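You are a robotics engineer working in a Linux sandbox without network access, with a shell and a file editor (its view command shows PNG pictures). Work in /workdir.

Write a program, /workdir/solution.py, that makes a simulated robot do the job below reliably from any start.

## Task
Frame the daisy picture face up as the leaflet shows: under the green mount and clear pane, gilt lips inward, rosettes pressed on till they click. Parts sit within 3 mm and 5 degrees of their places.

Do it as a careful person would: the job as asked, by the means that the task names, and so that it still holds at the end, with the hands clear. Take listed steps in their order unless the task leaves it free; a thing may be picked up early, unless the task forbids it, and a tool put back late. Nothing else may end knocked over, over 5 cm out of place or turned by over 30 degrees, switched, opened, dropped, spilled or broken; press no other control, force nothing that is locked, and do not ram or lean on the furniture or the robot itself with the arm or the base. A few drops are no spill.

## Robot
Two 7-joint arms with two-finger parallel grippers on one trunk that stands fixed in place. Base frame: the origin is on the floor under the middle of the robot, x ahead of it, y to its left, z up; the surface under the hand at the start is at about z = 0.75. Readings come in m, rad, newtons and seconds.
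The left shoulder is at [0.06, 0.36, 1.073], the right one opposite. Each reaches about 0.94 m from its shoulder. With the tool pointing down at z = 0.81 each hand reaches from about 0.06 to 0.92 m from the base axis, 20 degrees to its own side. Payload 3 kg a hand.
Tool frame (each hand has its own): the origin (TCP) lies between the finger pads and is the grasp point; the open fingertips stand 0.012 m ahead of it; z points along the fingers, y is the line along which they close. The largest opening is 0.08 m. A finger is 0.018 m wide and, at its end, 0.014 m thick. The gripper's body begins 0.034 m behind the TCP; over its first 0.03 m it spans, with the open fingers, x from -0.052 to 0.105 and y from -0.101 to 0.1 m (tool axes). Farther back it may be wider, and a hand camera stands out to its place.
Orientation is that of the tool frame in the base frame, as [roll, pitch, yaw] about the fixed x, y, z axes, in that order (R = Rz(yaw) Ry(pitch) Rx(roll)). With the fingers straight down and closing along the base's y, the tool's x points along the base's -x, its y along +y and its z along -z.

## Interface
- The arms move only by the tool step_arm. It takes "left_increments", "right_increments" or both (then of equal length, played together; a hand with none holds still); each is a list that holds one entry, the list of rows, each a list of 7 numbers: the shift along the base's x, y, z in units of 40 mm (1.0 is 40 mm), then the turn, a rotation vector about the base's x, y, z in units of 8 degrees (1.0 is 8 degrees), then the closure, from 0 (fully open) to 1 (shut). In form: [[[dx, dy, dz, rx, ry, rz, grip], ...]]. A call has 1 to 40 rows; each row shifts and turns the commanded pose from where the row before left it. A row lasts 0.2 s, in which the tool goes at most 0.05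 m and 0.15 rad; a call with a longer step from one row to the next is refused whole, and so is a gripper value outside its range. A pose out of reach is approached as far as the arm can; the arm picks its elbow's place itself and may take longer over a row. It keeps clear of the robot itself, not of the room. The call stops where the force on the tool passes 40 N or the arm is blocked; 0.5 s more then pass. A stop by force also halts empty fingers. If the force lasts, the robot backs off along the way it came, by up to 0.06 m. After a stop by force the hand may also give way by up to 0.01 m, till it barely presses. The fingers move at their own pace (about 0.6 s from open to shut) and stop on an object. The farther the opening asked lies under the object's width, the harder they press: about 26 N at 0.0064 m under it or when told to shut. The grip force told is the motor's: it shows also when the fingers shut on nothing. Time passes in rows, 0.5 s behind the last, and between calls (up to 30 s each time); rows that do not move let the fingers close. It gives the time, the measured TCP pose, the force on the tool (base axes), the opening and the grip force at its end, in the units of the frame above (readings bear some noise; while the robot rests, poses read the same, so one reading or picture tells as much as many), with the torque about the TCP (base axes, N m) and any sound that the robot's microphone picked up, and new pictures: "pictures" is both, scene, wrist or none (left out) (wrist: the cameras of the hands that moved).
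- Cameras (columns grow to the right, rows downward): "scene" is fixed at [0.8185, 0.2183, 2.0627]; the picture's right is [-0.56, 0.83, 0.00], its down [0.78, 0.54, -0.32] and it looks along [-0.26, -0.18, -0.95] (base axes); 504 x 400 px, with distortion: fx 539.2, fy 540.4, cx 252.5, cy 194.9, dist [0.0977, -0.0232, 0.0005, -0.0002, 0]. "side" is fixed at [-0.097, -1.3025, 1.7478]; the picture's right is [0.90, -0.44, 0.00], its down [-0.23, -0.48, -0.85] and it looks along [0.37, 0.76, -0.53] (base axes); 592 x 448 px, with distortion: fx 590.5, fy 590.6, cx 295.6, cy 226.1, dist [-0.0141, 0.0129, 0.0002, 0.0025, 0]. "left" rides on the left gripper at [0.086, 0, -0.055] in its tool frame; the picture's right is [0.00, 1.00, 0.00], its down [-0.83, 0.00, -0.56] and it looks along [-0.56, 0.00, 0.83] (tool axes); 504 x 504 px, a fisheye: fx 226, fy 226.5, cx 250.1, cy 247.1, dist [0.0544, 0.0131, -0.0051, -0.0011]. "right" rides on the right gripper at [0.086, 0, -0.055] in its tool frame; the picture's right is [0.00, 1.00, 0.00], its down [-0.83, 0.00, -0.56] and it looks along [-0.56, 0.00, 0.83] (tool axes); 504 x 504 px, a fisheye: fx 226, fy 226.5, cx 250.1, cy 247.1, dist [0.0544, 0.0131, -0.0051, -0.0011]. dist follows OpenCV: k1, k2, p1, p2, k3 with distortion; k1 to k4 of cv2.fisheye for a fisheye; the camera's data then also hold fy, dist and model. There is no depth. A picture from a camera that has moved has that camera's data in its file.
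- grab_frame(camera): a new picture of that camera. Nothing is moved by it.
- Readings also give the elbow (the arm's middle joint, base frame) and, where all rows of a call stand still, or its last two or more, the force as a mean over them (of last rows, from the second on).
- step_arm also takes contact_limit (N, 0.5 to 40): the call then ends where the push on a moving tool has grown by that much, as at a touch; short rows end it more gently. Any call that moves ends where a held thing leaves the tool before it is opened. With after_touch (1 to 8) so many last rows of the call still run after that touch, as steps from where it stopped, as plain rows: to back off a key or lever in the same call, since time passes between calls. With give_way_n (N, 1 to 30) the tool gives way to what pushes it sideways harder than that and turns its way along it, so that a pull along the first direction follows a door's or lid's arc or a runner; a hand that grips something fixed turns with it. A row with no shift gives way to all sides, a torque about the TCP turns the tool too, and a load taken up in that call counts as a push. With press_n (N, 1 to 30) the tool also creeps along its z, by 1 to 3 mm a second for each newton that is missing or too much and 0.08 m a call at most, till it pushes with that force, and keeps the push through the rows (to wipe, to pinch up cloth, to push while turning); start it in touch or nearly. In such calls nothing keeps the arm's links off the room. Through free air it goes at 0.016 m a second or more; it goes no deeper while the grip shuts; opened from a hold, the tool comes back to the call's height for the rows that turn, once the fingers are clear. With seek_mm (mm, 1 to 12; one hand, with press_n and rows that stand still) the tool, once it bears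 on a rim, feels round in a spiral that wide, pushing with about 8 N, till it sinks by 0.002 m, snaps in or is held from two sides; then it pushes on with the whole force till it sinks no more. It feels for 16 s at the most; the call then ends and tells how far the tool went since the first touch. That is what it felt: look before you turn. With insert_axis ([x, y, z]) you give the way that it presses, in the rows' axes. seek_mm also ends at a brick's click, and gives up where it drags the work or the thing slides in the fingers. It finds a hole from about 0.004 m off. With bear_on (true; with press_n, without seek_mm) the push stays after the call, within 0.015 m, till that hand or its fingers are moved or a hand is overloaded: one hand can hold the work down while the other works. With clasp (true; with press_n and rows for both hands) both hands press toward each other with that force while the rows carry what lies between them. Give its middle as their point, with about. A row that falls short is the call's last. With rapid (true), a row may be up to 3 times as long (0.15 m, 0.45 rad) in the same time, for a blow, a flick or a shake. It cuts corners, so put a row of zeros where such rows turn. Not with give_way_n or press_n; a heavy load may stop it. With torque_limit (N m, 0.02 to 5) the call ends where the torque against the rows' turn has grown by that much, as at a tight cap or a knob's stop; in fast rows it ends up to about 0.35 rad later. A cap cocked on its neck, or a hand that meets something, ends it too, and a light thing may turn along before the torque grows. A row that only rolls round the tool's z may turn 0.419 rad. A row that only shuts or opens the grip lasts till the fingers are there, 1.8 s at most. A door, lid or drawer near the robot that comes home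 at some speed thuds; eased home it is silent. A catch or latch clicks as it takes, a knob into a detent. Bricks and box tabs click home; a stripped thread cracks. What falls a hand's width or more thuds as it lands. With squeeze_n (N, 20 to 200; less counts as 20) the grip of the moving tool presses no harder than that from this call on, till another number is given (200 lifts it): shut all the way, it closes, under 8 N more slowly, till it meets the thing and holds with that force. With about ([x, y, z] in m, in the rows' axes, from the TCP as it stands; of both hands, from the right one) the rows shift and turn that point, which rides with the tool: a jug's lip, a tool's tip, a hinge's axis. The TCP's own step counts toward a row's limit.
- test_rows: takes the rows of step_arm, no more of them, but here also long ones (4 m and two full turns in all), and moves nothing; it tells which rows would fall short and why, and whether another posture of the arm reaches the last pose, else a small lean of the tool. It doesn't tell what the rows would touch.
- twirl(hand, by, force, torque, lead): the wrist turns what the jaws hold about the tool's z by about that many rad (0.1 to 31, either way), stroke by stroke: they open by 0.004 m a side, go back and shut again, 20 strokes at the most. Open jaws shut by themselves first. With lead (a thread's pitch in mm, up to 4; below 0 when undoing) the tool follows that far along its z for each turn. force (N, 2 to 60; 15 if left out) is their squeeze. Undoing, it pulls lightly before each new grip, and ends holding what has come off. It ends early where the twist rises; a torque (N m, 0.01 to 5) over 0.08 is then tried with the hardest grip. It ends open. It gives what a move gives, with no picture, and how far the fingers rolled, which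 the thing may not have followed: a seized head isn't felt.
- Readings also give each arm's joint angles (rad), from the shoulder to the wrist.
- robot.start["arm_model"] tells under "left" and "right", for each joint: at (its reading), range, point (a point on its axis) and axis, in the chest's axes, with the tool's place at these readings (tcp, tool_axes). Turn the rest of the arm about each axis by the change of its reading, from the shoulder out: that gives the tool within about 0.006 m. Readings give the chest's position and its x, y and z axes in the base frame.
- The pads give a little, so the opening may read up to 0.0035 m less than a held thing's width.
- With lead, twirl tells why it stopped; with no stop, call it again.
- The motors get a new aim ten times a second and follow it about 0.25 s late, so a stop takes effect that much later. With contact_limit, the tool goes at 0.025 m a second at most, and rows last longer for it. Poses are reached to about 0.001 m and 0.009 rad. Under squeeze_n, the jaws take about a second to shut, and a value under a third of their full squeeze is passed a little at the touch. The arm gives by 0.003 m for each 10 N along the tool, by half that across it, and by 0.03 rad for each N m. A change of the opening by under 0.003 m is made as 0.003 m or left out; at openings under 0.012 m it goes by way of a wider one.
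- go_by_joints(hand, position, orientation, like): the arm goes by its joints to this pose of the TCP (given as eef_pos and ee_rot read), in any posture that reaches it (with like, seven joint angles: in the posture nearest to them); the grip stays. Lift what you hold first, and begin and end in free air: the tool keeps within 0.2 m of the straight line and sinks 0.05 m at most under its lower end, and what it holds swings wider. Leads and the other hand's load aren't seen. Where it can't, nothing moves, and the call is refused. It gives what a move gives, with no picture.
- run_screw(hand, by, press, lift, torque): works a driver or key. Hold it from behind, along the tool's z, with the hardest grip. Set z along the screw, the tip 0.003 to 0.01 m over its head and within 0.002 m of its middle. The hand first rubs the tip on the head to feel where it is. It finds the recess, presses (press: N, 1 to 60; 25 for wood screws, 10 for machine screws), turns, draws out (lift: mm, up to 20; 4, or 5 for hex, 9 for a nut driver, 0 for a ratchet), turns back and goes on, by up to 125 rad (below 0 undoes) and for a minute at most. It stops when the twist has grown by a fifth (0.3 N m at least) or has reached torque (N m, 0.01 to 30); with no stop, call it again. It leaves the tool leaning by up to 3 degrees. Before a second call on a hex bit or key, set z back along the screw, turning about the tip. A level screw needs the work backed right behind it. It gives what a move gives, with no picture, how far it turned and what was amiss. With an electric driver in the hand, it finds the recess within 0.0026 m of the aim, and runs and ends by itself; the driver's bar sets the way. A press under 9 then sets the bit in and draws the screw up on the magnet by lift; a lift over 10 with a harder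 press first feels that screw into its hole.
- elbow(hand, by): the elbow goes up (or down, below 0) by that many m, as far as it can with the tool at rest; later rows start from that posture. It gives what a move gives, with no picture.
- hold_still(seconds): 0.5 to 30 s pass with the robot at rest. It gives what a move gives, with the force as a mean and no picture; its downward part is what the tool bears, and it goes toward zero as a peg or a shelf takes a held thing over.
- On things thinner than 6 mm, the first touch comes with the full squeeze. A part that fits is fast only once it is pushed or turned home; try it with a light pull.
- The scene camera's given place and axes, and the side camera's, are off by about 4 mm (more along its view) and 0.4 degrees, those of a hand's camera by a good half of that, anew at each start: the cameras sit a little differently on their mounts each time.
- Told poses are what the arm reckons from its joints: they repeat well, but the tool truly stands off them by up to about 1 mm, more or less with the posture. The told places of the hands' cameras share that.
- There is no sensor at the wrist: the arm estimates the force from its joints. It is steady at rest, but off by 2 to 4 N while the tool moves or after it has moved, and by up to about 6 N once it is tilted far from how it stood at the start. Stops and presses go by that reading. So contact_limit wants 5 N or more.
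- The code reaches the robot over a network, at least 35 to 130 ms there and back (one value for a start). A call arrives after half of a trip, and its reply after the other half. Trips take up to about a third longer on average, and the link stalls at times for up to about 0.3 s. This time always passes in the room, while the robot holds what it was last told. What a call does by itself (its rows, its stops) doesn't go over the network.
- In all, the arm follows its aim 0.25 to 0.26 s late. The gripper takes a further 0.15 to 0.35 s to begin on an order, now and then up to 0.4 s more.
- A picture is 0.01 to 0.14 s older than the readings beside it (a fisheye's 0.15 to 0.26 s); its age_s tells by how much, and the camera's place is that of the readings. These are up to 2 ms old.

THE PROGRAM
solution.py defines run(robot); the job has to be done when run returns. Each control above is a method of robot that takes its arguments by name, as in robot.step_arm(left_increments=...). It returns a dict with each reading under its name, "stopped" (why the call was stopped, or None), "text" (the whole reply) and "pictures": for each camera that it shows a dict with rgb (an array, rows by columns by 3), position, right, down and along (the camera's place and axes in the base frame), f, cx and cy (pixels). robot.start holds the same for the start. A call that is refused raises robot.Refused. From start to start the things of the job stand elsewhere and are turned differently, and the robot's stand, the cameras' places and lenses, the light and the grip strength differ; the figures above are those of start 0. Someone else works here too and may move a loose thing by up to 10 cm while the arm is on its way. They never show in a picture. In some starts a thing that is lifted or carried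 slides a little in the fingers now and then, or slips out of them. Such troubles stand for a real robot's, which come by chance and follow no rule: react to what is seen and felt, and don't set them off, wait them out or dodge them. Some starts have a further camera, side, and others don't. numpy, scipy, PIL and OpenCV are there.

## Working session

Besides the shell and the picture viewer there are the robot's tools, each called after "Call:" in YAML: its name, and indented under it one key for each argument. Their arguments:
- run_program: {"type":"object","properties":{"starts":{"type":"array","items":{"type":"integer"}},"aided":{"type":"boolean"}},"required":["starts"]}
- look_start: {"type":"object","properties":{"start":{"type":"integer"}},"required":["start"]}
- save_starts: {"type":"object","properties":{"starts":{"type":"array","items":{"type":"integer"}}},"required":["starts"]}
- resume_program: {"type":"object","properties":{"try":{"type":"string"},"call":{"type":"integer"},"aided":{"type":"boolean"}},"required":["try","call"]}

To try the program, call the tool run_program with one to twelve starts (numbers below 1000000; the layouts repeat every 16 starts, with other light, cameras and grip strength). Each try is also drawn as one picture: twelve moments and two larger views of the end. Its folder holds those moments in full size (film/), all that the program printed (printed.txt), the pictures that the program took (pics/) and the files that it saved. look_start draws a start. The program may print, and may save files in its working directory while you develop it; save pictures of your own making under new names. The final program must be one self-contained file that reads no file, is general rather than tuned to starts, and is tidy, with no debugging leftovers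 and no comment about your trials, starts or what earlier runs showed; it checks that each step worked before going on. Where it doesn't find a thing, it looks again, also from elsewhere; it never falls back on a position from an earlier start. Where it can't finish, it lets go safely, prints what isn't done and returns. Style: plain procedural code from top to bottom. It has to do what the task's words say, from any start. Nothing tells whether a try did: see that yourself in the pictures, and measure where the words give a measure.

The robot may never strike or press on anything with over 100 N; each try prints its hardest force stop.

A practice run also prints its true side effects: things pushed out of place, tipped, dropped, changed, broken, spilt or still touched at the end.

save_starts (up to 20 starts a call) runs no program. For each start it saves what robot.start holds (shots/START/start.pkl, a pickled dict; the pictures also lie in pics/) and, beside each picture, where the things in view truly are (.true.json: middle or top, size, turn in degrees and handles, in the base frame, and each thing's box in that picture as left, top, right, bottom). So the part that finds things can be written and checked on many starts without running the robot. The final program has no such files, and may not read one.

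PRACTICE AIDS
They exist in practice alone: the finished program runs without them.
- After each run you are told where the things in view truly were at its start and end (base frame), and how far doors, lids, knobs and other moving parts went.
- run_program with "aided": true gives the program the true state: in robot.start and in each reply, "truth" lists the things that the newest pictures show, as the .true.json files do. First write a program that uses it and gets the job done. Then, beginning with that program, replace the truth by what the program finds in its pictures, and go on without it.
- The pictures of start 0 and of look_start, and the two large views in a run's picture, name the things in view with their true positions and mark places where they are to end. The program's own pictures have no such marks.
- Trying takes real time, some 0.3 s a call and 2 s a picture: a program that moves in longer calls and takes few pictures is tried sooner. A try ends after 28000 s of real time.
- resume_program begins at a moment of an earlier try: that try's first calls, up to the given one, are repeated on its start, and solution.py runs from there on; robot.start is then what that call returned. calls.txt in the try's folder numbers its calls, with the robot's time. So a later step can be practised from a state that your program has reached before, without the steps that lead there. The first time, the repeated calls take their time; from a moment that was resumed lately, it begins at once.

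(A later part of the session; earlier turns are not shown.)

```bash
cd /workdir && cat src/c1_vision.py
```

```text
# ---------------------------------------------------------------- shapes
# A shape is a list of convex solids, each of one material. A body is a shape at a pose.

NOTHING, WOOD, GOLD, SHEETING, MASKED = range(5)


def prism(outline, low, high, material):
    """An upright solid over a counter-clockwise outline: its bounding planes and points along its edges."""
    outline = np.array(outline, float)
    sides = np.roll(outline, -1, axis=0) - outline
    normals = np.column_stack([sides[:, 1], -sides[:, 0], np.zeros(len(sides))]) / np.linalg.norm(sides, axis=1, keepdims=True)
    edges = [(np.append(corner, z), np.append(side, 0)) for corner, side in zip(outline, sides) for z in (low, high)]
    edges += [(np.append(corner, low), (high - low) * UP) for corner in outline]
    points, tangents = [], []
    for start, span in edges:
        count = int(np.ceil(np.linalg.norm(span) / 0.003))
        points += [start + span * (i + 0.5) / count for i in range(count)]
        tangents += [span / np.linalg.norm(span)] * count
    return {'normals': np.vstack([normals, UP, -UP]), 'offsets': np.append((normals[:, :2] * outline).sum(1), [high, -low]),
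            'outline': outline, 'top': high, 'points': np.array(points), 'tangents': np.array(tangents), 'material': material}


def box(middle, half, low, high, material):
    return prism(np.array(middle) + np.array([(1, 1), (-1, 1), (-1, -1), (1, -1)]) * half, low, high, material)


def drum(middle, radius, low, high, material):
    return prism([middle + radius * turned(angle)[:2, 0] for angle in range(0, 360, 15)], low, high, material)


def rail_shape(length):
    """A rail about its middle, with x along it and the gilt lip toward y."""
    strips = ((-0.0095, 0.004, -0.007, 0.0, WOOD), (-0.0109, 0.0074, 0.0, 0.0068, WOOD), (0.0074, 0.0108, 0.0005, 0.006, GOLD))
    return [box((0, (near + far) / 2), (length / 2, (far - near) / 2), *rest) for near, far, *rest in strips]


CORNERS = [np.array([x, y]) for x in (1, -1) for y in (1, -1)]
SHAPE = {
    'long rail': rail_shape(SIZE['long rail'][0]),
    'short rail': rail_shape(SIZE['short rail'][0]),
    'rosette': [drum((0, 0), 0.0142, -0.0053, 0.0033, GOLD)],
    'sheet': [box((0, 0), SHEET[:2] / 2, -0.001, 0.001, SHEETING)],
    'mount': [box(side * (SHEET[:2] - BAND) / 2, np.where(side, BAND, SHEET[:2]) / 2, -0.001, 0.001, SHEETING)
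              for side in np.array([(1, 0), (-1, 0), (0, 1), (0, -1)])],
    'back': [box((0, 0), (0.08, 0.1), BOARD, 0, WOOD)]
    + [box(corner * (0.069, 0.089), (0.0106, 0.0106), 0, BLOCK, WOOD) for corner in CORNERS]
    + [box(corner * (0.07, 0.09), (0.003, 0.003), BLOCK, PEG, MASKED) for corner in CORNERS],
    'cleats': [box((x, 0), (0.006, 0.052), BOARD, 0.001, MASKED) for x in (0.0845, -0.0845)]
    + [box((0, y), (0.042, 0.006), BOARD, 0.001, MASKED) for y in (0.1045, -0.1045)],
    'pins': [box(corner * place, (0.002, 0.002), 0, PIN, NOTHING) for corner in CORNERS for place in ((0.072, 0.045), (0.03, 0.092))],
    'notched blocks': [box(corner * place, half, 0, BLOCK, NOTHING) for corner in CORNERS
                       for place, half in (((0.0723, 0.089), (0.0073, 0.0106)), ((0.069, 0.0923), (0.0106, 0.0073)))],
    'rack': [box((x, 0.25), (0.01, 0.067), BOARD, RACK, MASKED) for x in (0.025, -0.045)],
    'leaflet': [prism([(0.145, BOARD), (0.35, BOARD), (0.28, 0.265)], -0.213, 0.213, MASKED)],
    'board': [box((0.09, 0), (0.26, 0.33), TABLE, BOARD, NOTHING)],
    'hand': [box((-0.008, 0), (0.044, 0.101), -0.1, -0.034, MASKED), box((0.055, 0), (0.05, 0.045), -0.1, -0.034, MASKED),
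             box((0, 0), (0.06, 0.06), -0.24, -0.1, MASKED)],
    'jaw': [box((0, thick / 2), (0.01, thick / 2), -0.034, end, MASKED) for thick, end in ((0.015, TIP), (0.021, -0.004), (0.028, -0.013))],
    'gripper': [box((-0.012, 0), (0.04, 0.105), -0.15, -0.033, MASKED)],
    'finger': [box((0, 0.008), (0.011, 0.009), -0.012, 0.014, MASKED), box((0, 0.018), (0.013, 0.019), -0.04, -0.002, MASKED)],
}


def body(part):
    return SHAPE[part['kind']], part['p'], part['R']


def fixtures():
    origin, axes = state['frame']
    return [(SHAPE['cleats'] + SHAPE['rack'], origin, axes), (SHAPE['leaflet'], origin, axes @ turned(0, 0, 90))]


def back():
    return SHAPE['back'], *state['frame']


def board():
    return SHAPE['board'], *state['frame']


def next_sheet(middle, axes):
    return SHAPE.get(SHEETS[state['laid']][0], SHAPE['sheet']), middle, axes


def laid_sheets():
    return [(SHAPE['sheet'], from_frame([0, 0, (layer + 0.5) * SHEET[2]]), state['frame'][1]) for layer in range(state['laid'])]


def racked_sheet(slot):
    return SHAPE['sheet'], from_frame([-0.01, slot, SHEET[1] / 2 - 0.001]), state['frame'][1] @ turned(0, 0, 90)


def waiting_sheets():
    """The sheets whose turn comes after the present one's."""
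    return [racked_sheet(slot) for _, slot in SHEETS[state['laid'] + 1:]]


def fingers_at(shape, position, axes, opening):
    return [(shape, position + side * opening / 2 * axes[:, 1], axes * (side, side, 1)) for side in (1, -1)]


def edge_points(bodies):
    return np.vstack([position + solid['points'] @ axes.T for shape, position, axes in bodies for solid in shape])


def reaches_into(points, bodies, margin):
    for shape, position, axes in bodies:
        local = (points - position) @ axes
        if any((local @ solid['normals'].T < solid['offsets'] + margin).all(axis=1).any() for solid in shape):
            return True
    return False


def clear_of(own, others, margin):
    """Whether some bodies keep a margin from some others and from the table."""
    points = edge_points(own)
    return not (points[:, 2].min() < level(TABLE) + margin or reaches_into(points, others, margin)
                or reaches_into(edge_points(others), own, margin))


def materials_met(origin, rays, bodies):
    """The material that each ray from a point meets first."""
    nearest, met = np.full(len(rays), np.inf), np.full(len(rays), NOTHING)
    for shape, position, axes in bodies:
        start, directions = (origin - position) @ axes, rays @ axes
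        for solid in shape:
            facing = directions @ solid['normals'].T + 1e-15
            crossing = (solid['offsets'] - solid['normals'] @ start) / facing
            enter = np.where(facing < 0, crossing, -np.inf).max(axis=1)
            hit = (0 < enter) & (enter < np.where(facing > 0, crossing, np.inf).min(axis=1)) & (enter < nearest)
            nearest[hit], met[hit] = enter[hit], solid['material']
    return met


# ---------------------------------------------------------------- pictures

def gripper_of(hand):
    return [(SHAPE['gripper'], *tool(hand))] + fingers_at(SHAPE['finger'], *tool(hand), width_held(hand))


def make_view(hand, picture):
    return {'hand': hand, 'picture': picture, 'gripper': gripper_of(hand),
            'rgb': cv2.GaussianBlur(picture['rgb'].astype(np.float32), (0, 0), 0.7) + 4}


def camera(view, correction=None):
    """A view's camera pose, with the shift and the turn found for that camera's mount."""
    picture = view['picture']
    correction = state['mount'][view['hand']] if correction is None else correction
    axes = np.column_stack([picture['right'], picture['down'], picture['along']])
    return picture['position'] + axes @ correction[:3], axes @ Rotation.from_rotvec(correction[3:]).as_matrix()


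def pixels(view, points):
    """Where points show in the fisheye picture, and whether they show at all."""
    picture = view['picture']
    position, axes = camera(view)
    local = (points - position) @ axes
    radius = np.hypot(local[..., 0], local[..., 1]) + 1e-12
    angle = np.arctan2(radius, local[..., 2])
    scale = angle * np.polyval([*picture['dist'][::-1], 1], angle ** 2) / radius
    u, v = picture['f'] * local[..., 0] * scale + picture['cx'], picture['fy'] * local[..., 1] * scale + picture['cy']
    rows, columns = view['rgb'].shape[:2]
    return u, v, (angle < 1.06) & (u > 1) & (u < columns - 2) & (v > 1) & (v < rows - 2)


def colours_at(view, points):
    """The colours at a two-way array of points, and where there are any."""
    u, v, shown = pixels(view, points)
    return cv2.remap(view['rgb'], u.astype(np.float32), v.astype(np.float32), cv2.INTER_LINEAR, borderMode=cv2.BORDER_REPLICATE), shown


def unmasked(view, points, bodies):
    origin = camera(view)[0]
    return (materials_met(origin, (points - origin).reshape(-1, 3), view['gripper'] + bodies) != MASKED).reshape(points.shape[:-1])


def grid(middle, axes, half, pitch):
    """Points over a rectangle; x counts down the rows and y along the columns."""
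    x, y = (pitch * np.arange(-round(reach / pitch), round(reach / pitch) + 1) for reach in half)
    return middle + x[:, None, None] * axes[:, 0] + y[None, :, None] * axes[:, 1]


def balance(view):
    """Scales a view's colours so that the bare board reads one in each of them."""
    points = grid(from_frame([0.09, 0, BOARD]), state['frame'][1], (0.25, 0.32), 0.01)
    colours, shown = colours_at(view, points)
    outside = (np.abs(to_frame(points)[..., :2]) > (0.1, 0.12)).any(axis=-1)
    bare = colours[shown & outside & unmasked(view, points, fixtures())]
    if len(bare) > 60:
        state['board_colour'][view['hand']] = np.median(bare, axis=0)
    view['rgb'] = view['rgb'] / state['board_colour'][view['hand']]
    return view


def likeness(colours):
    """How much colours look like dark wood and like gold, each from 0 to 1."""
    red, blue = np.log(colours[..., 0] / colours[..., 1]), np.log(colours[..., 2] / colours[..., 1])
    return {WOOD: np.clip((red + 0.62 * blue - 0.02) / 0.06, 0, 1),
            GOLD: np.clip((-blue - 0.1) / 0.2, 0, 1) * np.clip((red + 0.06) / 0.06, 0, 1)}


# ---------------------------------------------------------------- fitting shapes to pictures

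PIXEL = 1 / 226
CONTRAST = np.array([(0, 0, 0), (2.0, -3.5, 0.5), (0.5, 1.5, -2.0), (0, 0, 0)], np.float32)


def trace_edges(view, targets, others, span):
    """Seeks the targets' outlines within some pixels of where they should be.

    Gives the outline points that should show, which of them were found, and for each the plane through
    the camera, in the camera's axes, in which the edge was seen.
    """
    origin, axes = camera(view)
    points = edge_points(targets)
    tangents = np.vstack([solid['tangents'] @ turn.T for shape, _, turn in targets for solid in shape])
    own = np.concatenate([[solid['material']] * len(solid['points']) for shape, _, _ in targets for solid in shape])
    rays = (points - origin) / np.linalg.norm(points - origin, axis=1, keepdims=True)
    outward = np.cross(tangents, rays)
    usable = (own != MASKED) & (np.linalg.norm(outward, axis=1) > 0.2) & pixels(view, points)[2]
    points, tangents, own, rays, outward = (each[usable] for each in (points, tangents, own, rays, outward))
    outward *= PIXEL / np.linalg.norm(outward, axis=1, keepdims=True)
    bodies = view['gripper'] + targets + others
    met = np.array([materials_met(origin, rays + step * outward, bodies) for step in (-2, -0.05, 0.05, 2)])
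    flip = met[2] == own
    met[:, flip], outward[flip] = met[::-1, flip], -outward[flip]
    usable = (met[1] == own) & (met[2] != own) & (met[3] == met[2]) & (met != MASKED).all(axis=0)
    usable &= (own != WOOD) | ((met[2] != GOLD) & (met[0] == WOOD))
    points, tangents, own, rays, outward = (each[usable] for each in (points, tangents, own, rays, outward))
    if len(points) == 0:
        return points, np.zeros(0, bool), points
    steps = np.arange(-span - 1.5, span + 1.6, 0.5)
    colours, shown = colours_at(view, origin + rays[:, None] + steps[:, None] * outward[:, None])
    change, steps = colours[:, :-4] - colours[:, 4:], steps[2:-2]
    fall = np.where(own[:, None] == SHEETING, 2.5 * np.linalg.norm(change / (colours[:, :-4] + colours[:, 4:]), axis=2),
                    np.einsum('nsc,nc->ns', change, CONTRAST[own]))
    peaks = (fall[:, 1:-1] >= fall[:, :-2]) & (fall[:, 1:-1] > fall[:, 2:])
    rating = np.where(peaks, fall[:, 1:-1], 0) * np.exp(-0.5 * (steps[1:-1] / span) ** 2)
    rows, best = np.arange(len(points)), rating.argmax(axis=1) + 1
    before, at, after = (fall[rows, best + k] for k in (-1, 0, 1))
    offset = steps[best] + 0.25 * (after - before) / np.maximum(2 * at - before - after, 1e-6)
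    found = (rating.max(axis=1) > 0) & (at > 0.1) & shown[rows, best + 2]
    planes = np.cross(tangents, rays + offset[:, None] * outward)
    planes *= (np.sign((planes * outward).sum(axis=1)) / np.linalg.norm(planes, axis=1))[:, None]
    return points, found, planes @ axes


def fit(views, targets, others, doubt, spans, mount_doubt=None):
    """Moves the targets as one till their outlines lie on the edges in the pictures.

    The doubt tells how far the first target may be off, along and about its own axes. With a doubt
    about the mount, the camera is corrected too. Gives that target's pose and the share of the outline seen.
    """
    hand, (_, pivot, start_axes) = views[0]['hand'], targets[0]
    scale = np.array([*doubt[:3], *np.radians(doubt[3:]), 0.5])
    if mount_doubt:
        scale = np.array([*scale, *[mount_doubt[0]] * 3, *[np.radians(mount_doubt[1])] * 3])
    guess = np.zeros(len(scale))

    def motion(values):
        shift, spin = (values[:6] * scale[:6]).reshape(2, 3) @ start_axes.T
        return pivot + shift, Rotation.from_rotvec(spin).as_matrix()

    def misfit(values, edges):
        position, turn = motion(values)
        errors = []
        for view, points, planes in edges:
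            origin, axes = camera(view, values[7:] * scale[7:] if mount_doubt else None)
            rays = (position + points @ turn.T - origin) @ axes
            errors.append((planes * rays).sum(axis=1) / np.linalg.norm(rays, axis=1) / PIXEL + values[6] * scale[6])
        return np.concatenate(errors)

    def cost(values, edges, slack):
        errors = misfit(values, edges)
        return np.append(np.sign(errors) * slack * np.sqrt(np.log1p((errors / slack) ** 2)), values)

    for span in spans:
        position, turn = motion(guess)
        moved = [(shape, position + turn @ (place - pivot), turn @ axes) for shape, place, axes in targets]
        traced = [(view, *trace_edges(view, moved, others, span)) for view in views]
        edges = [(view, (points[found] - position) @ turn, planes[found]) for view, points, found, planes in traced]
        guess = least_squares(cost, guess, args=(edges, span / 4), method='lm', xtol=1e-4).x
        if mount_doubt:
            state['mount'][hand] = guess[7:] * scale[7:]
    position, turn = motion(guess)
    expected = sum(len(points) for _, points, _, _ in traced)
    state['debug'] = (traced, misfit(guess, edges), guess[6] * scale[6])  # DEV
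    return (position, turn @ start_axes), (np.abs(misfit(guess, edges)) < 1.0).sum() / max(expected, 30)
```

```bash
cd /workdir && cat src/c2_find.py src/c3_look.py
```

```text
# ---------------------------------------------------------------- picking things out of pictures

FIRM = 1e-5
GROUND = ('board', 'cleats', 'pins', 'notched blocks', 'rack')


def mean_over(image, rows, columns):
    return cv2.blur(image.astype(np.float32), (columns, rows), borderType=cv2.BORDER_CONSTANT)


def spot_back(view):
    """The pose of the patch, as large as the back, that is darkest and reddest against its surroundings."""
    best = (-np.inf, None)
    for yaw in range(-15, 16, 5):
        points = grid(np.array([0.6, 0, 0.75 - TABLE]), turned(yaw), (0.4, 0.5), 0.004)
        colours, shown = colours_at(view, points)
        shown &= unmasked(view, points, [])
        logs = np.log(colours)
        rating = np.where(mean_over(shown, 47, 57) > 0.99, np.inf, -np.inf)
        for tone in ((logs[..., 0] - logs[..., 1]) / 0.14, -logs.mean(axis=-1) / 0.4):
            rating = np.minimum(rating, mean_over(tone, 41, 51) - mean_over(tone * shown, 55, 65) / (mean_over(shown, 55, 65) + 1e-6))
        if rating.max() > best[0]:
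            best = (rating.max(), (points[np.unravel_index(rating.argmax(), rating.shape)], turned(yaw)))
    return best[1]


def plan_view(view, height):
    """What a picture shows of wood and of gold around the camera, laid flat at a height in 2 mm squares."""
    origin, axes = camera(view)
    middle = np.array([*(origin + 0.15 * axes[:, 2])[:2], level(height)])
    points = grid(middle, np.eye(3), (0.28, 0.28), 0.002)
    colours, shown = colours_at(view, points)
    shown &= unmasked(view, points, fixtures()[1:])
    shown &= np.linalg.norm(points[..., :2] - origin[:2], axis=-1) < 1.7 * (origin[2] - middle[2])
    looks = likeness(colours)
    return middle, (looks[WOOD] * shown).astype(np.float32), (looks[GOLD] * shown).astype(np.float32)


def peaks_of(rating, least):
    if rating.max() <= least:
        return []
    rows, columns = np.nonzero((rating > least) & (rating >= cv2.dilate(rating, np.ones((9, 9)))))
    return [(float(rating[row, column]), 0.002 * (np.array([row, column, 0]) - [len(rating) // 2] * np.array([1, 1, 0])))
            for row, column in zip(rows, columns)]


def spot_rails(view, height):
    """Guesses at rails: bars of dark wood with a gilt line down one side."""
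    middle, wood, gold = plan_view(view, height)
    found = []
    for yaw in range(0, 180, 3):
        turn = cv2.getRotationMatrix2D((len(wood) // 2, len(wood) // 2), -yaw, 1)
        bar = mean_over(cv2.warpAffine(wood, turn, wood.shape), 3, 7)
        line = mean_over(cv2.dilate(cv2.warpAffine(gold, turn, gold.shape), np.ones((1, 3))), 9, 1)
        for side in (1, -1):
            local = np.minimum(np.roll(bar, side, axis=1), np.roll(np.minimum(2 * line, 1), -5 * side, axis=1))
            for kind in ('long rail', 'short rail'):
                half = int(SIZE[kind][0] / 0.004)
                weakest = cv2.erode(local, np.ones((2 * half - 7, 1)))
                beyond = np.maximum(np.roll(local, half + 7, axis=0), np.roll(local, -half - 7, axis=0))
                rating = 0.6 * mean_over(local, 2 * half + 1, 1) + 0.4 * weakest - 0.4 * beyond
                found += [{'kind': kind, 'rating': value, 'p': middle + turned(yaw) @ offset - 0.007 * UP,
                           'R': turned(yaw + 90 - 90 * side)} for value, offset in peaks_of(rating, 0.55)]
    return found


def spot_rosettes(view):
    """Guesses at rosettes: patches of gold as large as one."""
    middle, _, gold = plan_view(view, 0.0)
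    disc = cv2.getStructuringElement(cv2.MORPH_ELLIPSE, (13, 13)).astype(np.float32)
    rating = cv2.filter2D(cv2.GaussianBlur(gold, (0, 0), 1.5), -1, disc / disc.sum())
    return [{'kind': 'rosette', 'rating': value, 'p': middle + offset, 'R': np.eye(3)} for value, offset in peaks_of(rating, 0.65)]


def round_sheet(inset):
    """Points round a sheet, in its own axes, so far inside its outline."""
    along = np.linspace(-0.85, 0.85, 8)[:, None]
    sides = [normal * (SHEET / 2 - inset) + along * np.abs(np.cross(normal, UP)) * SHEET / 2
             for normal in (turned(yaw)[:, 0] for yaw in (0, 90, 180, 270))]
    return np.vstack(sides)


def sheet_poses(guesses):
    """Poses from rows of x, y, the height of the lowest corner, yaw, pitch and roll, all in the frame's axes."""
    axes = Rotation.from_euler('ZYX', guesses[:, 3:], degrees=True).as_matrix()
    return from_frame(guesses[:, :3] + np.outer(np.abs(axes[:, 2]) @ SHEET / 2, UP)), state['frame'][1] @ axes


def passing(sheet, origin, points):
    """How far outside a sheet's outline the rays from a camera through some points meet its plane."""
    start, rays = (origin - sheet[1]) @ sheet[2], (points - origin) @ sheet[2]
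    return (np.abs(start[:2] - rays[..., :2] * start[2] / (rays[..., 2:] + 1e-12)) - SHEET[:2] / 2).max(axis=-1)


def rate_sheets(views, guesses, margin):
    """How much greener than their surroundings the rims of sheets at these poses look, the other sheets' rims aside."""
    middles, axes = sheet_poses(guesses)
    points = middles[:, None] + np.vstack([round_sheet(min(margin, 0.007)), round_sheet(-margin)]) @ axes.transpose(0, 2, 1)
    rating = np.zeros(len(guesses))
    for view in views:
        colours, shown = colours_at(view, points)
        inside, outside = np.split(np.where(shown, np.log(colours[..., 1] / colours[..., 0]), np.nan), 2, axis=1)
        contrast = np.nan_to_num(np.clip((inside - outside - 0.01) / 0.04, -1, 1))
        for sheet in laid_sheets()[-1:] + waiting_sheets():
            inside, outside = np.split(passing(sheet, camera(view)[0], points), 2, axis=1)
            contrast[(inside < 0.004) & (outside > -0.004)] *= 0.3
        rating += contrast.mean(axis=1)
    return np.where((guesses[:, 2] < TABLE - 0.003) | (guesses[:, 2] > RACK + 0.003), -np.inf, rating)


def spot_sheet(views):
    """Guesses at the pose of a sheet that has fallen, best first, bred from a wide scatter of poses."""
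    random = np.random.default_rng(0)
    spread = random.choice([0.4, 1.0], (30000, 1)) * (0.07, 0, 0, 40, 15, 0)
    guesses = random.normal(0, spread) + random.uniform((0, -0.1, TABLE, 0, 0, -80), (0, 0.45, RACK, 0, 0, 80), spread.shape)
    for margin, kept in ((0.016, 400), (0.012, 250), (0.009, 150), (0.006, 80), (0.004, 40), (0.0025, 20)):
        guesses = guesses[np.argsort(-rate_sheets(views, guesses, margin))[:kept]]
        for _ in range(4):
            offspring = guesses[:, None] + random.normal(0, margin * np.array([0.5, 0.5, 0.5, 300, 300, 300]), (kept, 25, 6))
            offspring[:, 0] = guesses
            rating = rate_sheets(views, offspring.reshape(-1, 6), margin).reshape(kept, -1)
            guesses = offspring[np.arange(kept), rating.argmax(axis=1)]
    state['debug2'] = np.sort(-rating.max(axis=1))  # DEV
    return list(zip(*sheet_poses(guesses[np.argsort(-rating.max(axis=1))])))


def resting(middle, axes, pressed, inset):
    """The pose in which a sheet comes to rest on the kit under a load at an offset from its middle.

    The sheet counts as smaller by an inset. Also tells how far the kit reaches up through the given pose.
    """
    centre, own = to_frame(middle), state['frame'][1].T @ axes
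    stack = [dict(SHAPE['sheet'][0], top=state['laid'] * SHEET[2])]
    ground = stack + SHAPE['back'][:1] + SHAPE['back'][5:] + [solid for name in GROUND for solid in SHAPE[name]]
    supports = []
    for solid in next_sheet(middle, axes)[0]:
        outline = centre[:2] + (solid['outline'] * (1 - 2 * inset / SHEET[:2])) @ own[:2, :2].T
        supports += [(*corner, TABLE) for corner in outline]
        for other in ground:
            area, corners = cv2.intersectConvexConvex(np.float32(1000 * outline), np.float32(1000 * other['outline']))
            supports += [(*corner / 1000, other['top']) for corner in corners[:, 0]] if area > 0 else []
    supports = np.array(supports) - centre + SHEET[2] / 2 * UP
    plane = linprog([*(pressed @ state['frame'][1])[:2], 1], -np.column_stack([supports[:, :2], np.ones(len(supports))]),
                    -supports[:, 2], bounds=[(-2, 2), (-2, 2), (None, None)]).x
    normal = state['frame'][1] @ [-plane[0], -plane[1], 1]
    tilt = Rotation.align_vectors([normal], [axes[:, 2]])[0].as_matrix()
    return (middle + plane[2] * UP, tilt @ axes), (supports @ own[:, 2]).max() / own[2, 2]


def surroundings(part):
    """All that may hide a part or run into its outline."""
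    near = [other for other in state['loose'] + seated() if other is not part and np.linalg.norm(other['p'] - part['p']) < 0.18]
    return fixtures() + [back()] + laid_sheets() + [body(other) for other in near]


def fit_part(part, views, spans):
    """Corrects a part's pose from pictures and tells how much of its outline they bear out."""
    shape, others, rosette = SHAPE[part['kind']], surroundings(part), part['kind'] == 'rosette'
    spin = FIRM if rosette else 5
    flat = (shape, part['p'], turned(heading(part['R'][:, 0])))
    (position, axes), share = fit(views, [flat], others, (0.01, 0.01, 0.01, FIRM, FIRM, spin), spans)
    for ground in (BOARD, TABLE):
        resting = level(ground) + SIZE[part['kind']][2] / 2
        if abs(position[2] - resting) < 0.003:
            flat = (shape, np.array([*position[:2], resting]), axes)
            (position, axes), share = fit(views, [flat], others, (0.01, 0.01, FIRM, FIRM, FIRM, spin), spans[-2:])
    part.update(p=position, R=axes)
    if share < 0.85:
        needed = share + 0.1
        tilts = [turned(frame_yaw() + yaw, 40) for yaw in (180, 90, -90, 0)] if rosette else [axes]
        for tilt in tilts:
            pose, tilted_share = fit(views, [(shape, position, tilt)], others, (0.01, 0.01, 0.01, 15, 15, spin), spans)
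            if tilted_share > needed:
                part.update(p=pose[0], R=pose[1])
                share = needed = tilted_share
    return share


def sunken(part):
    """Whether a part would have to lie inside the frame's plate or the table."""
    x, y, z = to_frame(part['p'])
    return z - SIZE[part['kind']][2] / 2 < (0 if abs(x) < 0.08 and abs(y) < 0.1 else TABLE) - 0.005


def taken_for(guess, part):
    """Whether a guess only repeats a part that is known already."""
    if gaps([footprint(guess)], [footprint(part)]).min() > -0.004:
        return False
    rosettes = (guess['kind'] == 'rosette') + (part['kind'] == 'rosette')
    return rosettes == 2 or guess['rating'] < 0.7 or (rosettes == 0 and abs(guess['R'][:, 0] @ part['R'][:, 0]) > 0.95)


def pick_out_parts(views):
    """Renews the list of loose parts from pictures."""
    guesses = []
    for view in views:
        guesses += spot_rosettes(view) + spot_rails(view, BOARD + 0.012)
    state['loose'] = []
    for guess in sorted(guesses, key=lambda guess: -guess['rating']):
        if not any(taken_for(guess, part) for part in state['loose'] + seated()):
            state['loose'].append(dict(guess, seen_by=set()))
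    for part in state['loose']:
        part['share'] = fit_part(part, views, (10, 5, 2.5, 2))
    likely = sorted((part for part in state['loose'] if part['share'] > 0.5 and not sunken(part)), key=lambda part: -part['share'])
    state['loose'] = [part for kind in SEATS for part in [part for part in likely if part['kind'] == kind][:len(state['free'][kind])]]


# ---------------------------------------------------------------- looking

NUDGED = (0.002, 0.002, 0.0003, FIRM, FIRM, 0.7)
LOOKOUTS = ((0.52, 0.06, 1.04), (0.42, 0.16, 1.08), (0.62, -0.04, 1.08))
ROUNDS = (
    (('left', -0.04, 0.27, 0), ('left', -0.04, 0.05, -60), ('right', -0.04, -0.1, 0), ('right', -0.04, -0.32, 0), ('right', 0, -0.2, 90)),
    (('right', -0.06, -0.42, 45), ('right', -0.12, -0.12, 120), ('right', 0.02, 0.02, 0),
     ('left', -0.12, 0.08, -120), ('left', 0.02, 0.2, -90), ('left', -0.06, 0.42, -45)))


def snap(hand):
    state['reading'] = state['robot'].hold_still(seconds=0.5)
    return make_view(hand, state['robot'].grab_frame(camera=hand)['pictures'][hand])


def look_from(hand, point, yaw):
    """A picture from as near to a place as the hand gets with ease."""
    outward = point[:2] - SHOULDER[hand]
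    distance = np.linalg.norm(outward)
    travel(hand, np.array([*(SHOULDER[hand] + outward * np.clip(distance, 0.36, 0.77) / distance), point[2]]), yaw)
    return balance(snap(hand))


def find_frame(hand):
    """Finds the frame's back, feels how high its plate lies and corrects the hand's camera on its outline."""
    call_on(hand)
    state['mount'][hand] = np.zeros(6)
    for x, y, z in LOOKOUTS:
        move(hand, (np.array([x, y * SIDE[hand], z]), (0, 0, 0), WIDE))
        view = snap(hand)
        state['frame'] = spot_back(view)
        state['frame'], share = fit([balance(view)], [back()], fixtures(), (0.01, 0.01, 0.005, FIRM, FIRM, 4), (8, 4, 2))
        if share > 0.7:
            break
    else:
        raise Setback("the frame's back is not to be seen")
    yaws = frame_yaw() + SIDE[hand] * np.array([20, -70, -160])
    views = [look_from(hand, from_frame([0, 0, 0.085]) + 0.035 * turned(yaw)[:, 0], yaw) for yaw in yaws]
    plate = from_frame([0, 0, feel_height(hand, from_frame([0, 0, 0]), yaws[-1], 0.015)])
    pose, share = fit(views, [(SHAPE['back'], plate, state['frame'][1])], fixtures(),
                      (0.01, 0.01, FIRM, FIRM, FIRM, 3), (14, 7, 3, 2), (0.004, 0.5))
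    if share < 0.6:
        raise Setback("the frame's back does not show clearly")
    state['frame'] = state['frames'][hand] = pose


def follow_frame(view, others, doubt=NUDGED, spans=(6, 3, 2)):
    """Keeps the frame's pose true to a picture, as the board may have been nudged."""
    targets = [back()] + [body(part) for part in seated()]
    (origin, axes), share = fit([view], targets, fixtures() + laid_sheets() + others, doubt, spans)
    if share > 0.4:
        by, turn = origin - state['frame'][0], axes @ state['frame'][1].T
        state['frames'] = {hand: (pose[0] + by, turn @ pose[1]) for hand, pose in state['frames'].items()}
        state['frame'] = origin, axes


def check_frame():
    """Looks at the frame from above, in case the board has been pushed."""
    call_on('left')
    set_opening('left', WIDE)
    for height in (0.2, 0.11):
        follow_frame(look_from('left', from_frame([0.02, 0, height]), frame_yaw()), [], (0.01, 0.01, FIRM, FIRM, FIRM, 2), (14, 7, 3, 2))


def find_racked_sheet(slot):
    """The pose of the sheet that stands in a slot, or None."""
    set_opening('left', WIDE)
    shape, middle, axes = racked_sheet(slot)
    for x, y, z in ((0.04, -0.07, 0.225), (0.0, -0.1, 0.2), (-0.04, -0.06, 0.24)):
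        view = look_from('left', from_frame([x, slot + y, z]), frame_yaw())
        for off in (0, 0.015, -0.015, 0.03, -0.03):
            sheet = (shape, middle + off * axes[:, 0], axes)
            pose, share = fit([view], [sheet], fixtures(), (0.01, FIRM, 0.002, 2, FIRM, FIRM), (12, 6, 3, 2))
            if share > 0.65 and abs(pose[1][2, 2]) < 0.1:
                return pose
    return None


def find_fallen_sheet():
    """The pose of the sheet that has left the rack but is not in the frame, or None."""
    call_on('left')
    set_opening('left', WIDE)
    views = []
    for places in (((0.04, 0.34), (0.04, 0.2), (0.04, 0.04)), ((-0.04, -0.08), (-0.06, 0.14), (-0.04, 0.44))):
        views += [look_from('left', from_frame([x, y, 0.24]), frame_yaw()) for x, y in places]
        for middle, axes in spot_sheet(views)[:3]:
            (middle, axes), share = fit(views, [next_sheet(middle, axes)], fixtures(), (0.005, 0.005, 0.005, 3, 3, 3), (6, 3, 2))
            others = [other for _, other, _ in laid_sheets() + waiting_sheets()]
            note('  fallen', '%.2f %.2f' % (share, -state['debug2'][0] / len(views)), mm(to_frame(middle)), np.round(Rotation.from_matrix(axes).as_euler('ZYX', degrees=True), 1))  # DEV
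            if share > 0.65 and all(np.linalg.norm(middle - other) > 0.005 for other in others):
                return middle, axes @ turned(0 if axes[:, 0] @ state['frame'][1][:, 0] > 0 else 180)
    return None


def fit_held_sheet(view, middle, axes, edge):
    """The pose of a sheet that may have slid in the fingers, and the share of its outline seen."""
    slides = [axes @ turned(edge) @ [x, y, 0] for x in (0, 0.009, -0.009) for y in (0, -0.007, -0.014, -0.021, 0.007)]
    fits = [fit([view], [next_sheet(middle + by, axes)], fixtures(), (0.004, 0.004, 0.0005, 0.2, 0.2, 3), (12, 6, 3, 2)) for by in slides]
    return max(fits, key=lambda found: found[1])


def look_at_held_sheet(hand, held, edge):
    """Measures with the other hand's camera how a hand holds the sheet that hangs over the frame."""
    (position, axes), other = tool(hand), other_hand(hand)
    expected, frame = (position + axes @ held[0], axes @ held[1] @ turned(-edge)), state['frames'][other]
    state['parked'][other] = False
    for x, z in ((0.0, 0.23), (0.04, 0.26)):
        move(other, (from_frame([x, 0.15 * SIDE[other], z]), (frame_yaw() - SIDE[other] * (90 + edge % 180 / 2), 0, 0), WIDE))
        view = balance(snap(other))
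        view['gripper'] += gripper_of(hand)
        hiding = fixtures() + laid_sheets() + [next_sheet(expected[0] + frame[0] - state['frame'][0], expected[1])]
        frame, _ = fit([view], [(SHAPE['back'], *frame)], hiding, NUDGED, (6, 3, 2))
        offset = frame[0] - state['frame'][0]
        (middle, own), share = fit_held_sheet(view, expected[0] + offset, expected[1], edge)
        note('  sheet in hand', '%.2f' % share, mm(turned(-edge) @ expected[1].T @ (middle - offset - expected[0])), np.round(Rotation.from_matrix(expected[1].T @ own).as_rotvec(degrees=True), 1), mm(offset))  # DEV
        if share > 0.65:
            break
    park(other)
    check_sheet_held(hand)
    slid = np.abs(edge_points([next_sheet(middle - offset, own)]) - edge_points([next_sheet(*expected)])).max() > 0.003
    return (axes.T @ (middle - offset - position), axes.T @ own @ turned(edge)) if slid and share > 0.5 else held


def survey():
    """Looks over the board till all the loose parts are found, from further places if need be."""
    views = []
    for places in ROUNDS:
        for hand, x, y, yaw in places:
            call_on(hand)
            set_opening(hand, WIDE)
            views.append(look_from(hand, from_frame([x, y, 0.17]), frame_yaw() + yaw))
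        pick_out_parts(views)
        if len(state['loose']) == sum(len(seats) for seats in state['free'].values()):
            break
    state['surveyed'] = True


def look_at_part(hand, part, grasp):
    """Measures a part from close by, just before it is taken."""
    call_on(hand)
    set_opening(hand, 0.06)
    across = turned(grasp['yaw'])[:, 1]
    aside = -0.05 * np.sign(across @ (part['p'] - state['frame'][0])) * across
    views = [look_from(hand, grasp['position'] + offset, grasp['yaw']) for offset in (aside + 0.09 * UP, 0.05 * UP)]
    part['share'] = fit_part(part, views, (10, 5, 2.5, 2))
    if part['share'] < 0.55 or sunken(part):
        raise Setback(f"the {part['kind']} is not where it was seen")
    part['seen_by'].add(hand)


def look_at_held(plan):
    """Measures the frame and the part that hangs over it in one picture; gives the part's pose in the tool's axes."""
    hand, part, grasp = plan['hand'], plan['part'], plan['grasp']
    view, (position, axes) = balance(snap(hand)), tool(hand)
    turn = axes @ tool_axes((grasp['yaw'], 0, 0)).T
    middle, own = position + turn @ (part['p'] - grasp['position']), turn @ part['R']
    if part['kind'] == 'rosette':
        own, doubt = axes @ DOWN, (0.0005, 0.001, 0.003, FIRM, FIRM, FIRM)
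    else:
        doubt = (0.001, 0.001, 0.003, FIRM, 1.5, 0.7)
    pose, share = fit([view], [(SHAPE[part['kind']], middle, own)], surroundings(part), doubt, (10, 5, 2.5, 2))
    if share < 0.4:
        raise Setback(f"the {part['kind']} does not show in the fingers")
    half = SIZE[part['kind']] / 2 + 0.001
    loose = [body(other) for other in state['loose'] if other is not part]
    follow_frame(view, loose + [([box((0, 0), half[:2], -half[2], half[2], MASKED)], *pose)])
    return axes.T @ (pose[0] - position), axes.T @ pose[1]
```

```bash
cd /workdir && cat src/d_plan.py src/f_job.py
```

```text
# ---------------------------------------------------------------- planning
# Seen from above, each thing is a rectangle: x, y, half length, half width, yaw and the height of its top.

def rectangle(point, half, yaw, top):
    return [point[0], point[1], half[0], half[1], yaw, top]


def gaps(own, others):
    """The free distance from each of some rectangles to each of some others; negative where they overlap."""
    own, others = np.asarray(own, float)[:, None], np.asarray(others, float)[None]
    dx, dy = others[..., 0] - own[..., 0], others[..., 1] - own[..., 1]
    between = np.radians(others[..., 4] - own[..., 4])
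    cos, sin = np.abs(np.cos(between)), np.abs(np.sin(between))
    found = []
    for a, b in ((own, others), (others, own)):
        c, s = np.cos(np.radians(a[..., 4])), np.sin(np.radians(a[..., 4]))
        found.append(np.abs(dx * c + dy * s) - a[..., 2] - b[..., 2] * cos - b[..., 3] * sin)
        found.append(np.abs(dy * c - dx * s) - a[..., 3] - b[..., 2] * sin - b[..., 3] * cos)
    return np.max(found, axis=0)


def half_height(part):
    if part['kind'] == 'rosette':
        return 0.0145 * np.sin(np.radians(lean(part))) + 0.006 * abs(part['R'][2, 2])
    return np.abs(part['R'][2]) @ SIZE[part['kind']] / 2


def footprint(part):
    return rectangle(part['p'], SIZE[part['kind']] / 2, heading(part['R'][:, 0]), part['p'][2] + half_height(part))


def obstacles(but):
    """All that a finger might come down on, but for one part."""
    fixed = [(0.09, 0, 0.26, 0.33, BOARD), (0, 0, 0.081, 0.101, 0.007), (0, 0, 0.089, 0.051, 0.001),
             (0, 0, 0.041, 0.109, 0.001), (-0.01, 0.25, 0.042, 0.067, RACK), (0.25, 0, 0.1, 0.21, 0.26)]
    fixed += [(x, y, 0.012, 0.012, PEG) for x, y, _, _ in SEATS['rosette']]
    found = [rectangle(from_frame([x, y, 0]), half, frame_yaw(), level(top)) for x, y, *half, top in fixed]
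    return np.array(found + [footprint(part) for part in state['loose'] + seated() if part is not but])


def hand_fits(position, yaw):
    """Whether the gripper's body and its camera stay off the leaflet."""
    leaflet = rectangle(from_frame([0.25 + 0.5 * (position[2] + 0.034 - level(BOARD)), 0, 0]), (0.1, 0.21), frame_yaw(), 0)
    camera = position + tool_axes((yaw, 0, 0))[:, 0] * 0.05
    return gaps([rectangle(position, (0.052, 0.102), yaw, 0), rectangle(camera, (0.055, 0.045), yaw, 0)], [leaflet]).min() > 0.004


def approach_opening(kind):
    return SIZE[kind][1] + 0.008


def grasps(part):
    """The ways to take a part from above, best first.

    A firm grasp holds a level part deeply enough to seat it; any other only serves to lay it down afresh.
    """
    kind, tilted = part['kind'], lean(part) > 12
    if kind != 'rosette':
        reach = SIZE[kind][0] / 2 - 0.017
        yaws, offsets = heading(part['R'][:, 0]) + np.array([0, 180]), np.linspace(-reach, reach, 13)
    elif tilted:
        yaws, offsets = heading(part['R'][:, 2]) + np.array([0, 180]), np.linspace(-0.006, 0.006, 7)
    else:
        yaws, offsets = frame_yaw() + np.arange(0, 360, 15), [0.0]
    others = obstacles(part)
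    top, bottom = part['p'][2] + half_height(part), part['p'][2] - half_height(part)
    deepest = max(bottom, level(TABLE)) + 0.0025
    found = []
    for yaw in yaws:
        for offset in offsets:
            along, across = turned(yaw)[:, 0], turned(yaw)[:, 1]
            point = part['p'] + offset * along
            fingers = [rectangle(point + side * (SIZE[kind][1] / 2 + 0.009) * across, (0.009, 0.009), yaw, 0) for side in (1, -1)]
            free = gaps(fingers, others).min(axis=0)
            tip = max([deepest, *(others[free < 0.002, 5] + 0.0015)])
            position = np.array([*point[:2], tip + TIP])
            if top - tip < 0.0002 or not hand_fits(position, yaw):
                continue
            room = min([0.008, *free[others[:, 5] + 0.001 > tip]])
            cost = (0.008 - room) * 10 + abs(offset) + (tip - deepest) * 20
            found.append({'position': position, 'yaw': yaw, 'cost': cost, 'firm': not tilted and top - tip > 0.008})
    return sorted(found, key=lambda grasp: grasp['cost'])


def carried_to(part, grasp, point, turn):
    """Where the hand stands once it has turned the part about the vertical and brought it to a point."""
    return point + turned(turn) @ (grasp['position'] - part['p']), grasp['yaw'] + turn


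def seatings(part):
    """The ways to bring a part to a free seat in one go."""
    found = []
    for grasp in grasps(part):
        for hand in HANDS:
            if not grasp['firm'] or not within_reach(hand, grasp['position'], grasp['yaw']):
                continue
            for seat in state['free'][part['kind']]:
                point = from_frame(seat[:3])
                if part['kind'] == 'rosette':
                    turns = frame_yaw() + heading([np.sign(seat[0]), np.sign(seat[1])]) + np.array([0, 90, -90]) - grasp['yaw']
                else:
                    turns = [frame_yaw() + seat[3] - heading(part['R'][:, 0])]
                for turn in turns:
                    position, yaw = carried_to(part, grasp, point, turn)
                    if within_reach(hand, position, yaw) and hand_fits(position, yaw):
                        swing = abs(wrist_turn(hand, position, yaw) - wrist_turn(hand, grasp['position'], grasp['yaw']))
                        cost = grasp['cost'] + 0.2 * np.linalg.norm(point - part['p']) + swing * 1e-4
                        found.append({'action': put_on, 'part': part, 'hand': hand, 'grasp': grasp, 'point': point,
                                      'turn': turn, 'seat': seat, 'cost': cost})
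    return found


def free_spots(part):
    """Places on the board where the part can lie with room for the fingers, nearest first."""
    size, others = SIZE[part['kind']], obstacles(part)[1:]
    yaws = [0] if part['kind'] == 'rosette' else range(0, 360, 30)
    spots = np.array([rectangle(from_frame([x, y, 0]), size / 2 + 0.006, frame_yaw() + yaw, 0) for yaw in yaws
                      for x in np.arange(-0.13, 0.12, 0.02) for y in np.arange(-0.29, 0.3, 0.02)])
    for_fingers = spots.copy()
    for_fingers[:, 2:4] = 0.02, size[1] / 2 + 0.024
    rims = [rectangle(from_frame([x, y, 0]), half, frame_yaw(), 0)
            for x, y, *half in ((-0.27, 0, 0.1, 1), (0, 0.43, 1, 0.1), (0, -0.43, 1, 0.1))]
    spots = spots[(gaps(spots, [*others, *rims]).min(axis=1) > 0) & (gaps(for_fingers, others).min(axis=1) > 0)]
    spots = spots[np.argsort(np.linalg.norm(spots[:, :2] - part['p'][:2], axis=1), kind='stable')]
    return [(np.array([x, y, level(BOARD) + size[2] / 2]), yaw) for x, y, _, _, yaw, _ in spots]


def relayings(part, away_from=None):
    """Ways to lay a part down elsewhere, so that it can be seated from there or is out of another's way."""
    spots = free_spots(part)
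    for grasp in grasps(part):
        for hand in HANDS:
            if not within_reach(hand, grasp['position'], grasp['yaw']):
                continue
            for point, spot_yaw in spots:
                turn = 0 if part['kind'] == 'rosette' else spot_yaw - heading(part['R'][:, 0])
                position, yaw = carried_to(part, grasp, point, turn)
                if not (within_reach(hand, position, yaw) and hand_fits(position, yaw)):
                    continue
                before = dict(part)
                part.update(p=point, R=turned(spot_yaw))
                if away_from is None:
                    useful = any(can_follow(plan, from_here=False) for plan in sorted_by_cost(seatings(part))[:2])
                else:
                    useful = gaps([footprint(part)], [footprint(away_from)]).min() > 0.03
                part.update(before)
                if useful:
                    yield {'action': lay_down, 'part': part, 'hand': hand, 'grasp': grasp, 'point': point, 'turn': turn}
                    break


def draggings(part):
    """Ways to slide a part over the board with a fingertip, to where the fingers can take it."""
    others, start = obstacles(part)[1:], part['p']
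    steps = np.arange(-0.06, 0.061, 0.015)
    for by in sorted((np.array([x, y, 0]) for x in steps for y in steps), key=np.linalg.norm)[1:]:
        x, y, _ = to_frame(start + by)
        swept = [footprint(dict(part, p=start + share * by)) for share in (0.3, 0.65, 1)]
        if x < -0.14 or abs(y) > 0.3 or gaps(swept, others).min() < 0.004:
            continue
        part['p'] = start + by
        useful = any(grasp['firm'] and grasp['cost'] < 0.06 for grasp in grasps(part))
        part['p'] = start
        position = start + (half_height(part) + TIP) * UP
        for hand in HANDS if useful else ():
            for yaw in frame_yaw() + np.array([0, 90, -90]):
                if all(within_reach(hand, place, yaw) and hand_fits(place, yaw) for place in (position, position + by)):
                    yield {'action': drag, 'part': part, 'hand': hand, 'grasp': {'position': position, 'yaw': yaw},
                           'point': start + by, 'turn': 0}


def sorted_by_cost(plans):
    return sorted(plans, key=lambda plan: plan['cost'])


def carry_height(part, grasp):
    bottom = part['p'][2] - half_height(part)
    tallest = RACK if part['kind'] == 'rosette' else PEG
    return max(level(tallest + 0.012), bottom + 0.02) + grasp['position'][2] - bottom


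def times_failed(hand, grasp):
    return sum(hand == tried and np.linalg.norm(grasp['position'] - other['position']) < 0.015
               and abs(wrapped(grasp['yaw'] - other['yaw'])) < 25 for tried, other in state['failed'])


def can_follow(plan, from_here=True):
    """Whether the arm can do a plan without meeting the robot's own body or the end of a joint."""
    hand, part, grasp = plan['hand'], plan['part'], plan['grasp']
    if not from_here:
        return np.linalg.norm(grasp['position'][:2] - SHOULDER[hand]) > 0.33
    if times_failed(hand, grasp) >= 2:
        return False
    call_on(hand)
    way = route(tool(hand)[0], attitude_of(hand)[0], grasp['position'], grasp['yaw'], level(0.07))
    way += route(grasp['position'], grasp['yaw'], *carried_to(part, grasp, plan['point'], plan['turn']), carry_height(part, grasp))
    return arm_follows(hand, way)


def choose(kind):
    """The next thing to do toward seating the parts of one kind."""
    parts = [part for part in state['loose'] if part['kind'] == kind]
    refused = set()
    for plan in sorted_by_cost([plan for part in parts for plan in seatings(part)]):
        key = (plan['hand'], id(plan['grasp']))
        if key not in refused and len(refused) < 30 and can_follow(plan):
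            return plan
        refused.add(key)
    for part in parts:
        for plan in relayings(part):
            if can_follow(plan):
                return plan
    for part in parts:
        for plan in draggings(part):
            if can_follow(plan):
                return plan
    for part in parts:
        for other in sorted(state['loose'], key=lambda other: gaps([footprint(part)], [footprint(other)]).min()):
            if other is not part and gaps([footprint(part)], [footprint(other)]).min() < 0.025:
                for plan in relayings(other, away_from=part):
                    if can_follow(plan):
                        return plan
    raise Setback(f'there is no way to take a {kind}')




# ---------------------------------------------------------------- the rails and the rosettes

def pick_up(plan):
    """Takes the part and lifts it; gives the height to carry it at."""
    hand, part, grasp = plan['hand'], plan['part'], plan['grasp']
    position, attitude = grasp['position'], (grasp['yaw'], 0, 0)
    set_opening(hand, approach_opening(part['kind']))
    above = np.array([*position[:2], part['p'][2] + half_height(part) + TIP + 0.006])
    travel(hand, above + 0.015 * UP, grasp['yaw'])
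    move(hand, (above, attitude), step=0.005, contact_limit=8)
    settle(hand, above, attitude)
    move(hand, (position, attitude), step=0.003, contact_limit=8)
    if tool(hand)[0][2] > position[2] + 0.002:
        raise Setback(f"the fingers met something beside the {part['kind']}")
    set_opening(hand, 0)
    if abs(width_held(hand) - SIZE[part['kind']][1]) > 0.004:
        set_opening(hand, approach_opening(part['kind']))
        raise Setback(f"the fingers did not shut on the {part['kind']}")
    plan['grasp'] = grasp = dict(grasp, position=np.array([*position[:2], tool(hand)[0][2]]))
    height = carry_height(part, grasp)
    shift(hand, (height - position[2]) * UP, step=0.01)
    return height


def carry(hand, position, yaw, height):
    """Takes what the hand holds to over a place."""
    move(hand, *route(tool(hand)[0], attitude_of(hand)[0], np.array([*position[:2], height]), yaw, height), step=0.025)


def let_go(hand, kind):
    set_opening(hand, approach_opening(kind))
    shift(hand, 0.035 * UP, step=0.012)


def set_down(hand, kind, position, yaw, height):
    carry(hand, position, yaw, height)
    move(hand, (position + 0.01 * UP, (yaw, 0, 0)), step=0.008)
    move(hand, (position - 0.002 * UP, (yaw, 0, 0)), step=0.0015, contact_limit=5)
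    let_go(hand, kind)


def lay_down(plan):
    """Lays a part flat on a free spot of the board."""
    part, height = plan['part'], pick_up(plan)
    goal, yaw = carried_to(part, plan['grasp'], plan['point'], plan['turn'])
    set_down(plan['hand'], part['kind'], goal + (half_height(part) - SIZE[part['kind']][2] / 2) * UP, yaw, height)
    part.update(p=plan['point'], R=turned(plan['turn'] + heading(part['R'][:, 0])), seen_by=set())


def drag(plan):
    part = plan['part']
    slide(plan['hand'], plan['grasp']['position'] - TIP * UP, [plan['point'] - part['p']], plan['grasp']['yaw'], 0)
    part.update(p=plan['point'], seen_by=set())


def lower_rail(plan, held):
    """Lowers one end between the corner blocks, draws it up to its block, levels the rail and sets it on its pins."""
    hand, seat, length = plan['hand'], plan['seat'], SIZE[plan['part']['kind']][0]
    centre, axes = from_frame(seat[:3]), turned(frame_yaw() + seat[3])
    end = 1 if held[1][:, 0] @ held[0] <= 0 else -1
    heel = np.array([end * length / 2, 0, -0.007])

    def pose(gap, height, raised=0.0):
        tilted = axes @ turned(0, end * np.degrees(raised / length))
        return hand_for(held, centre + axes @ (heel + [end * (0.0005 - gap), 0, height]) - tilted @ heel, tilted)

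    move(hand, pose(0.0045, PEG + 0.004, 0.013), step=0.005, turn=3)
    settle(hand, *pose(0.0045, PEG + 0.004, 0.013))
    if not comes_down(hand, pose(0.0045, BLOCK - 0.003, 0.013), 0.002):
        return False
    move(hand, pose(-0.0015, BLOCK - 0.003, 0.013), pose(-0.0015, BLOCK - 0.003), pose(0.0005, BLOCK - 0.004), step=0.0015, turn=1)
    lowest = max(0.0, len(SHEETS) * SHEET[2] + 0.0005 - (pose(0.0005, 0)[0][2] - TIP - level(0)))
    return comes_down(hand, pose(0.0005, lowest), 0.001)


def press_rosette(plan, held):
    """Sets the rosette on its peg and presses it till it clicks."""
    hand = plan['hand']
    attitude = (attitude_of(hand)[0], 0, 0)
    position = from_frame(plan['seat'][:3]) - tool_axes(attitude) @ held[0]
    state['clicked'] = False
    move(hand, (position + 0.012 * UP, attitude), step=0.005)
    settle(hand, position + 0.012 * UP, attitude)
    move(hand, (position - 0.002 * UP, attitude), step=0.001, contact_limit=6)
    if not state['clicked']:
        play(hand, [[0.0] * 6 + [1.0]] * 5, press_n=28, seek_mm=4)
    return state['clicked']


def put_on(plan):
    """Brings a part to its seat and feels that it is down; one that will not go on is put back."""
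    hand, part, kind, seat = plan['hand'], plan['part'], plan['part']['kind'], plan['seat']
    height = pick_up(plan)
    position, yaw = carried_to(part, plan['grasp'], plan['point'], plan['turn'])
    for _ in range(3):
        carry(hand, position, yaw, height)
        if (press_rosette if kind == 'rosette' else lower_rail)(plan, look_at_held(plan)):
            break
    else:
        set_down(hand, kind, plan['grasp']['position'], plan['grasp']['yaw'], height)
        raise Setback(f'the {kind} does not go on')
    let_go(hand, kind)
    if abs(feel_height(hand, from_frame(seat[:3]) + SIZE[kind][2] / 2 * UP, yaw)) > 0.002:
        raise Setback(f'the {kind} is not down on its seat')
    state['free'][kind].remove(seat)
    state['loose'] = [other for other in state['loose'] if other is not part]


def fit_next(kind):
    """Takes one step toward seating the parts of one kind."""
    plan = choose(kind)
    state['failed'].append((plan['hand'], plan['grasp']))
    if plan['hand'] in plan['part']['seen_by']:
        plan['action'](plan)
        untwist()
    else:
        look_at_part(plan['hand'], plan['part'], plan['grasp'])
    state['failed'].pop()


# ---------------------------------------------------------------- the job

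def withdraw():
    """Sets down whatever is still held, lets go and takes the hands away."""
    for hand in HANDS:
        if state['parked'][hand]:
            continue
        try:
            if state['opening'][hand] == 0 and width_held(hand) > 0.001:
                shift(hand, (level(TABLE) + TIP - tool(hand)[0][2]) * UP, step=0.004, contact_limit=5)
                set_opening(hand, width_held(hand) + 0.008)
            park(hand)
        except (Setback, state['robot'].Refused) as setback:
            print('While withdrawing:', setback)


def still_to_do():
    sheets = [name for name, _ in SHEETS[state['laid']:]]
    return sheets + [kind for kind, seats in state['free'].items() for _ in seats]


def next_step():
    if 'right' not in state['frames']:
        find_frame('right')
    elif 'left' not in state['frames']:
        find_frame('left')
    elif state['upset']:
        check_frame()
        state.update(upset=False, surveyed=False)
    elif state['laid'] < len(SHEETS):
        put_in_sheet()
        untwist()
    elif not state['surveyed']:
        survey()
        untwist()
    else:
        fit_next(still_to_do()[0])


def run(robot):
    state.update(robot=robot, reading=robot.start, opening=dict.fromkeys(HANDS, WIDE), parked=dict.fromkeys(HANDS, False),
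                 clicked=False, mount={}, board_colour={}, frame=None, frames={}, laid=0, surveyed=False, upset=False,
                 loose=[], failed=[], free={kind: list(seats) for kind, seats in SEATS.items()})
    setbacks = 0
    for _ in range(MOST_STEPS):
        if not still_to_do() or setbacks > MOST_SETBACKS:
            break
        try:
            next_step()
        except (Setback, robot.Refused) as setback:
            print('Setback:', setback)
            setbacks += 1
            state['upset'] = True
            withdraw()
    withdraw()
    print('Not put in place: ' + ', '.join(still_to_do()) if still_to_do() else 'The picture is framed.')
```

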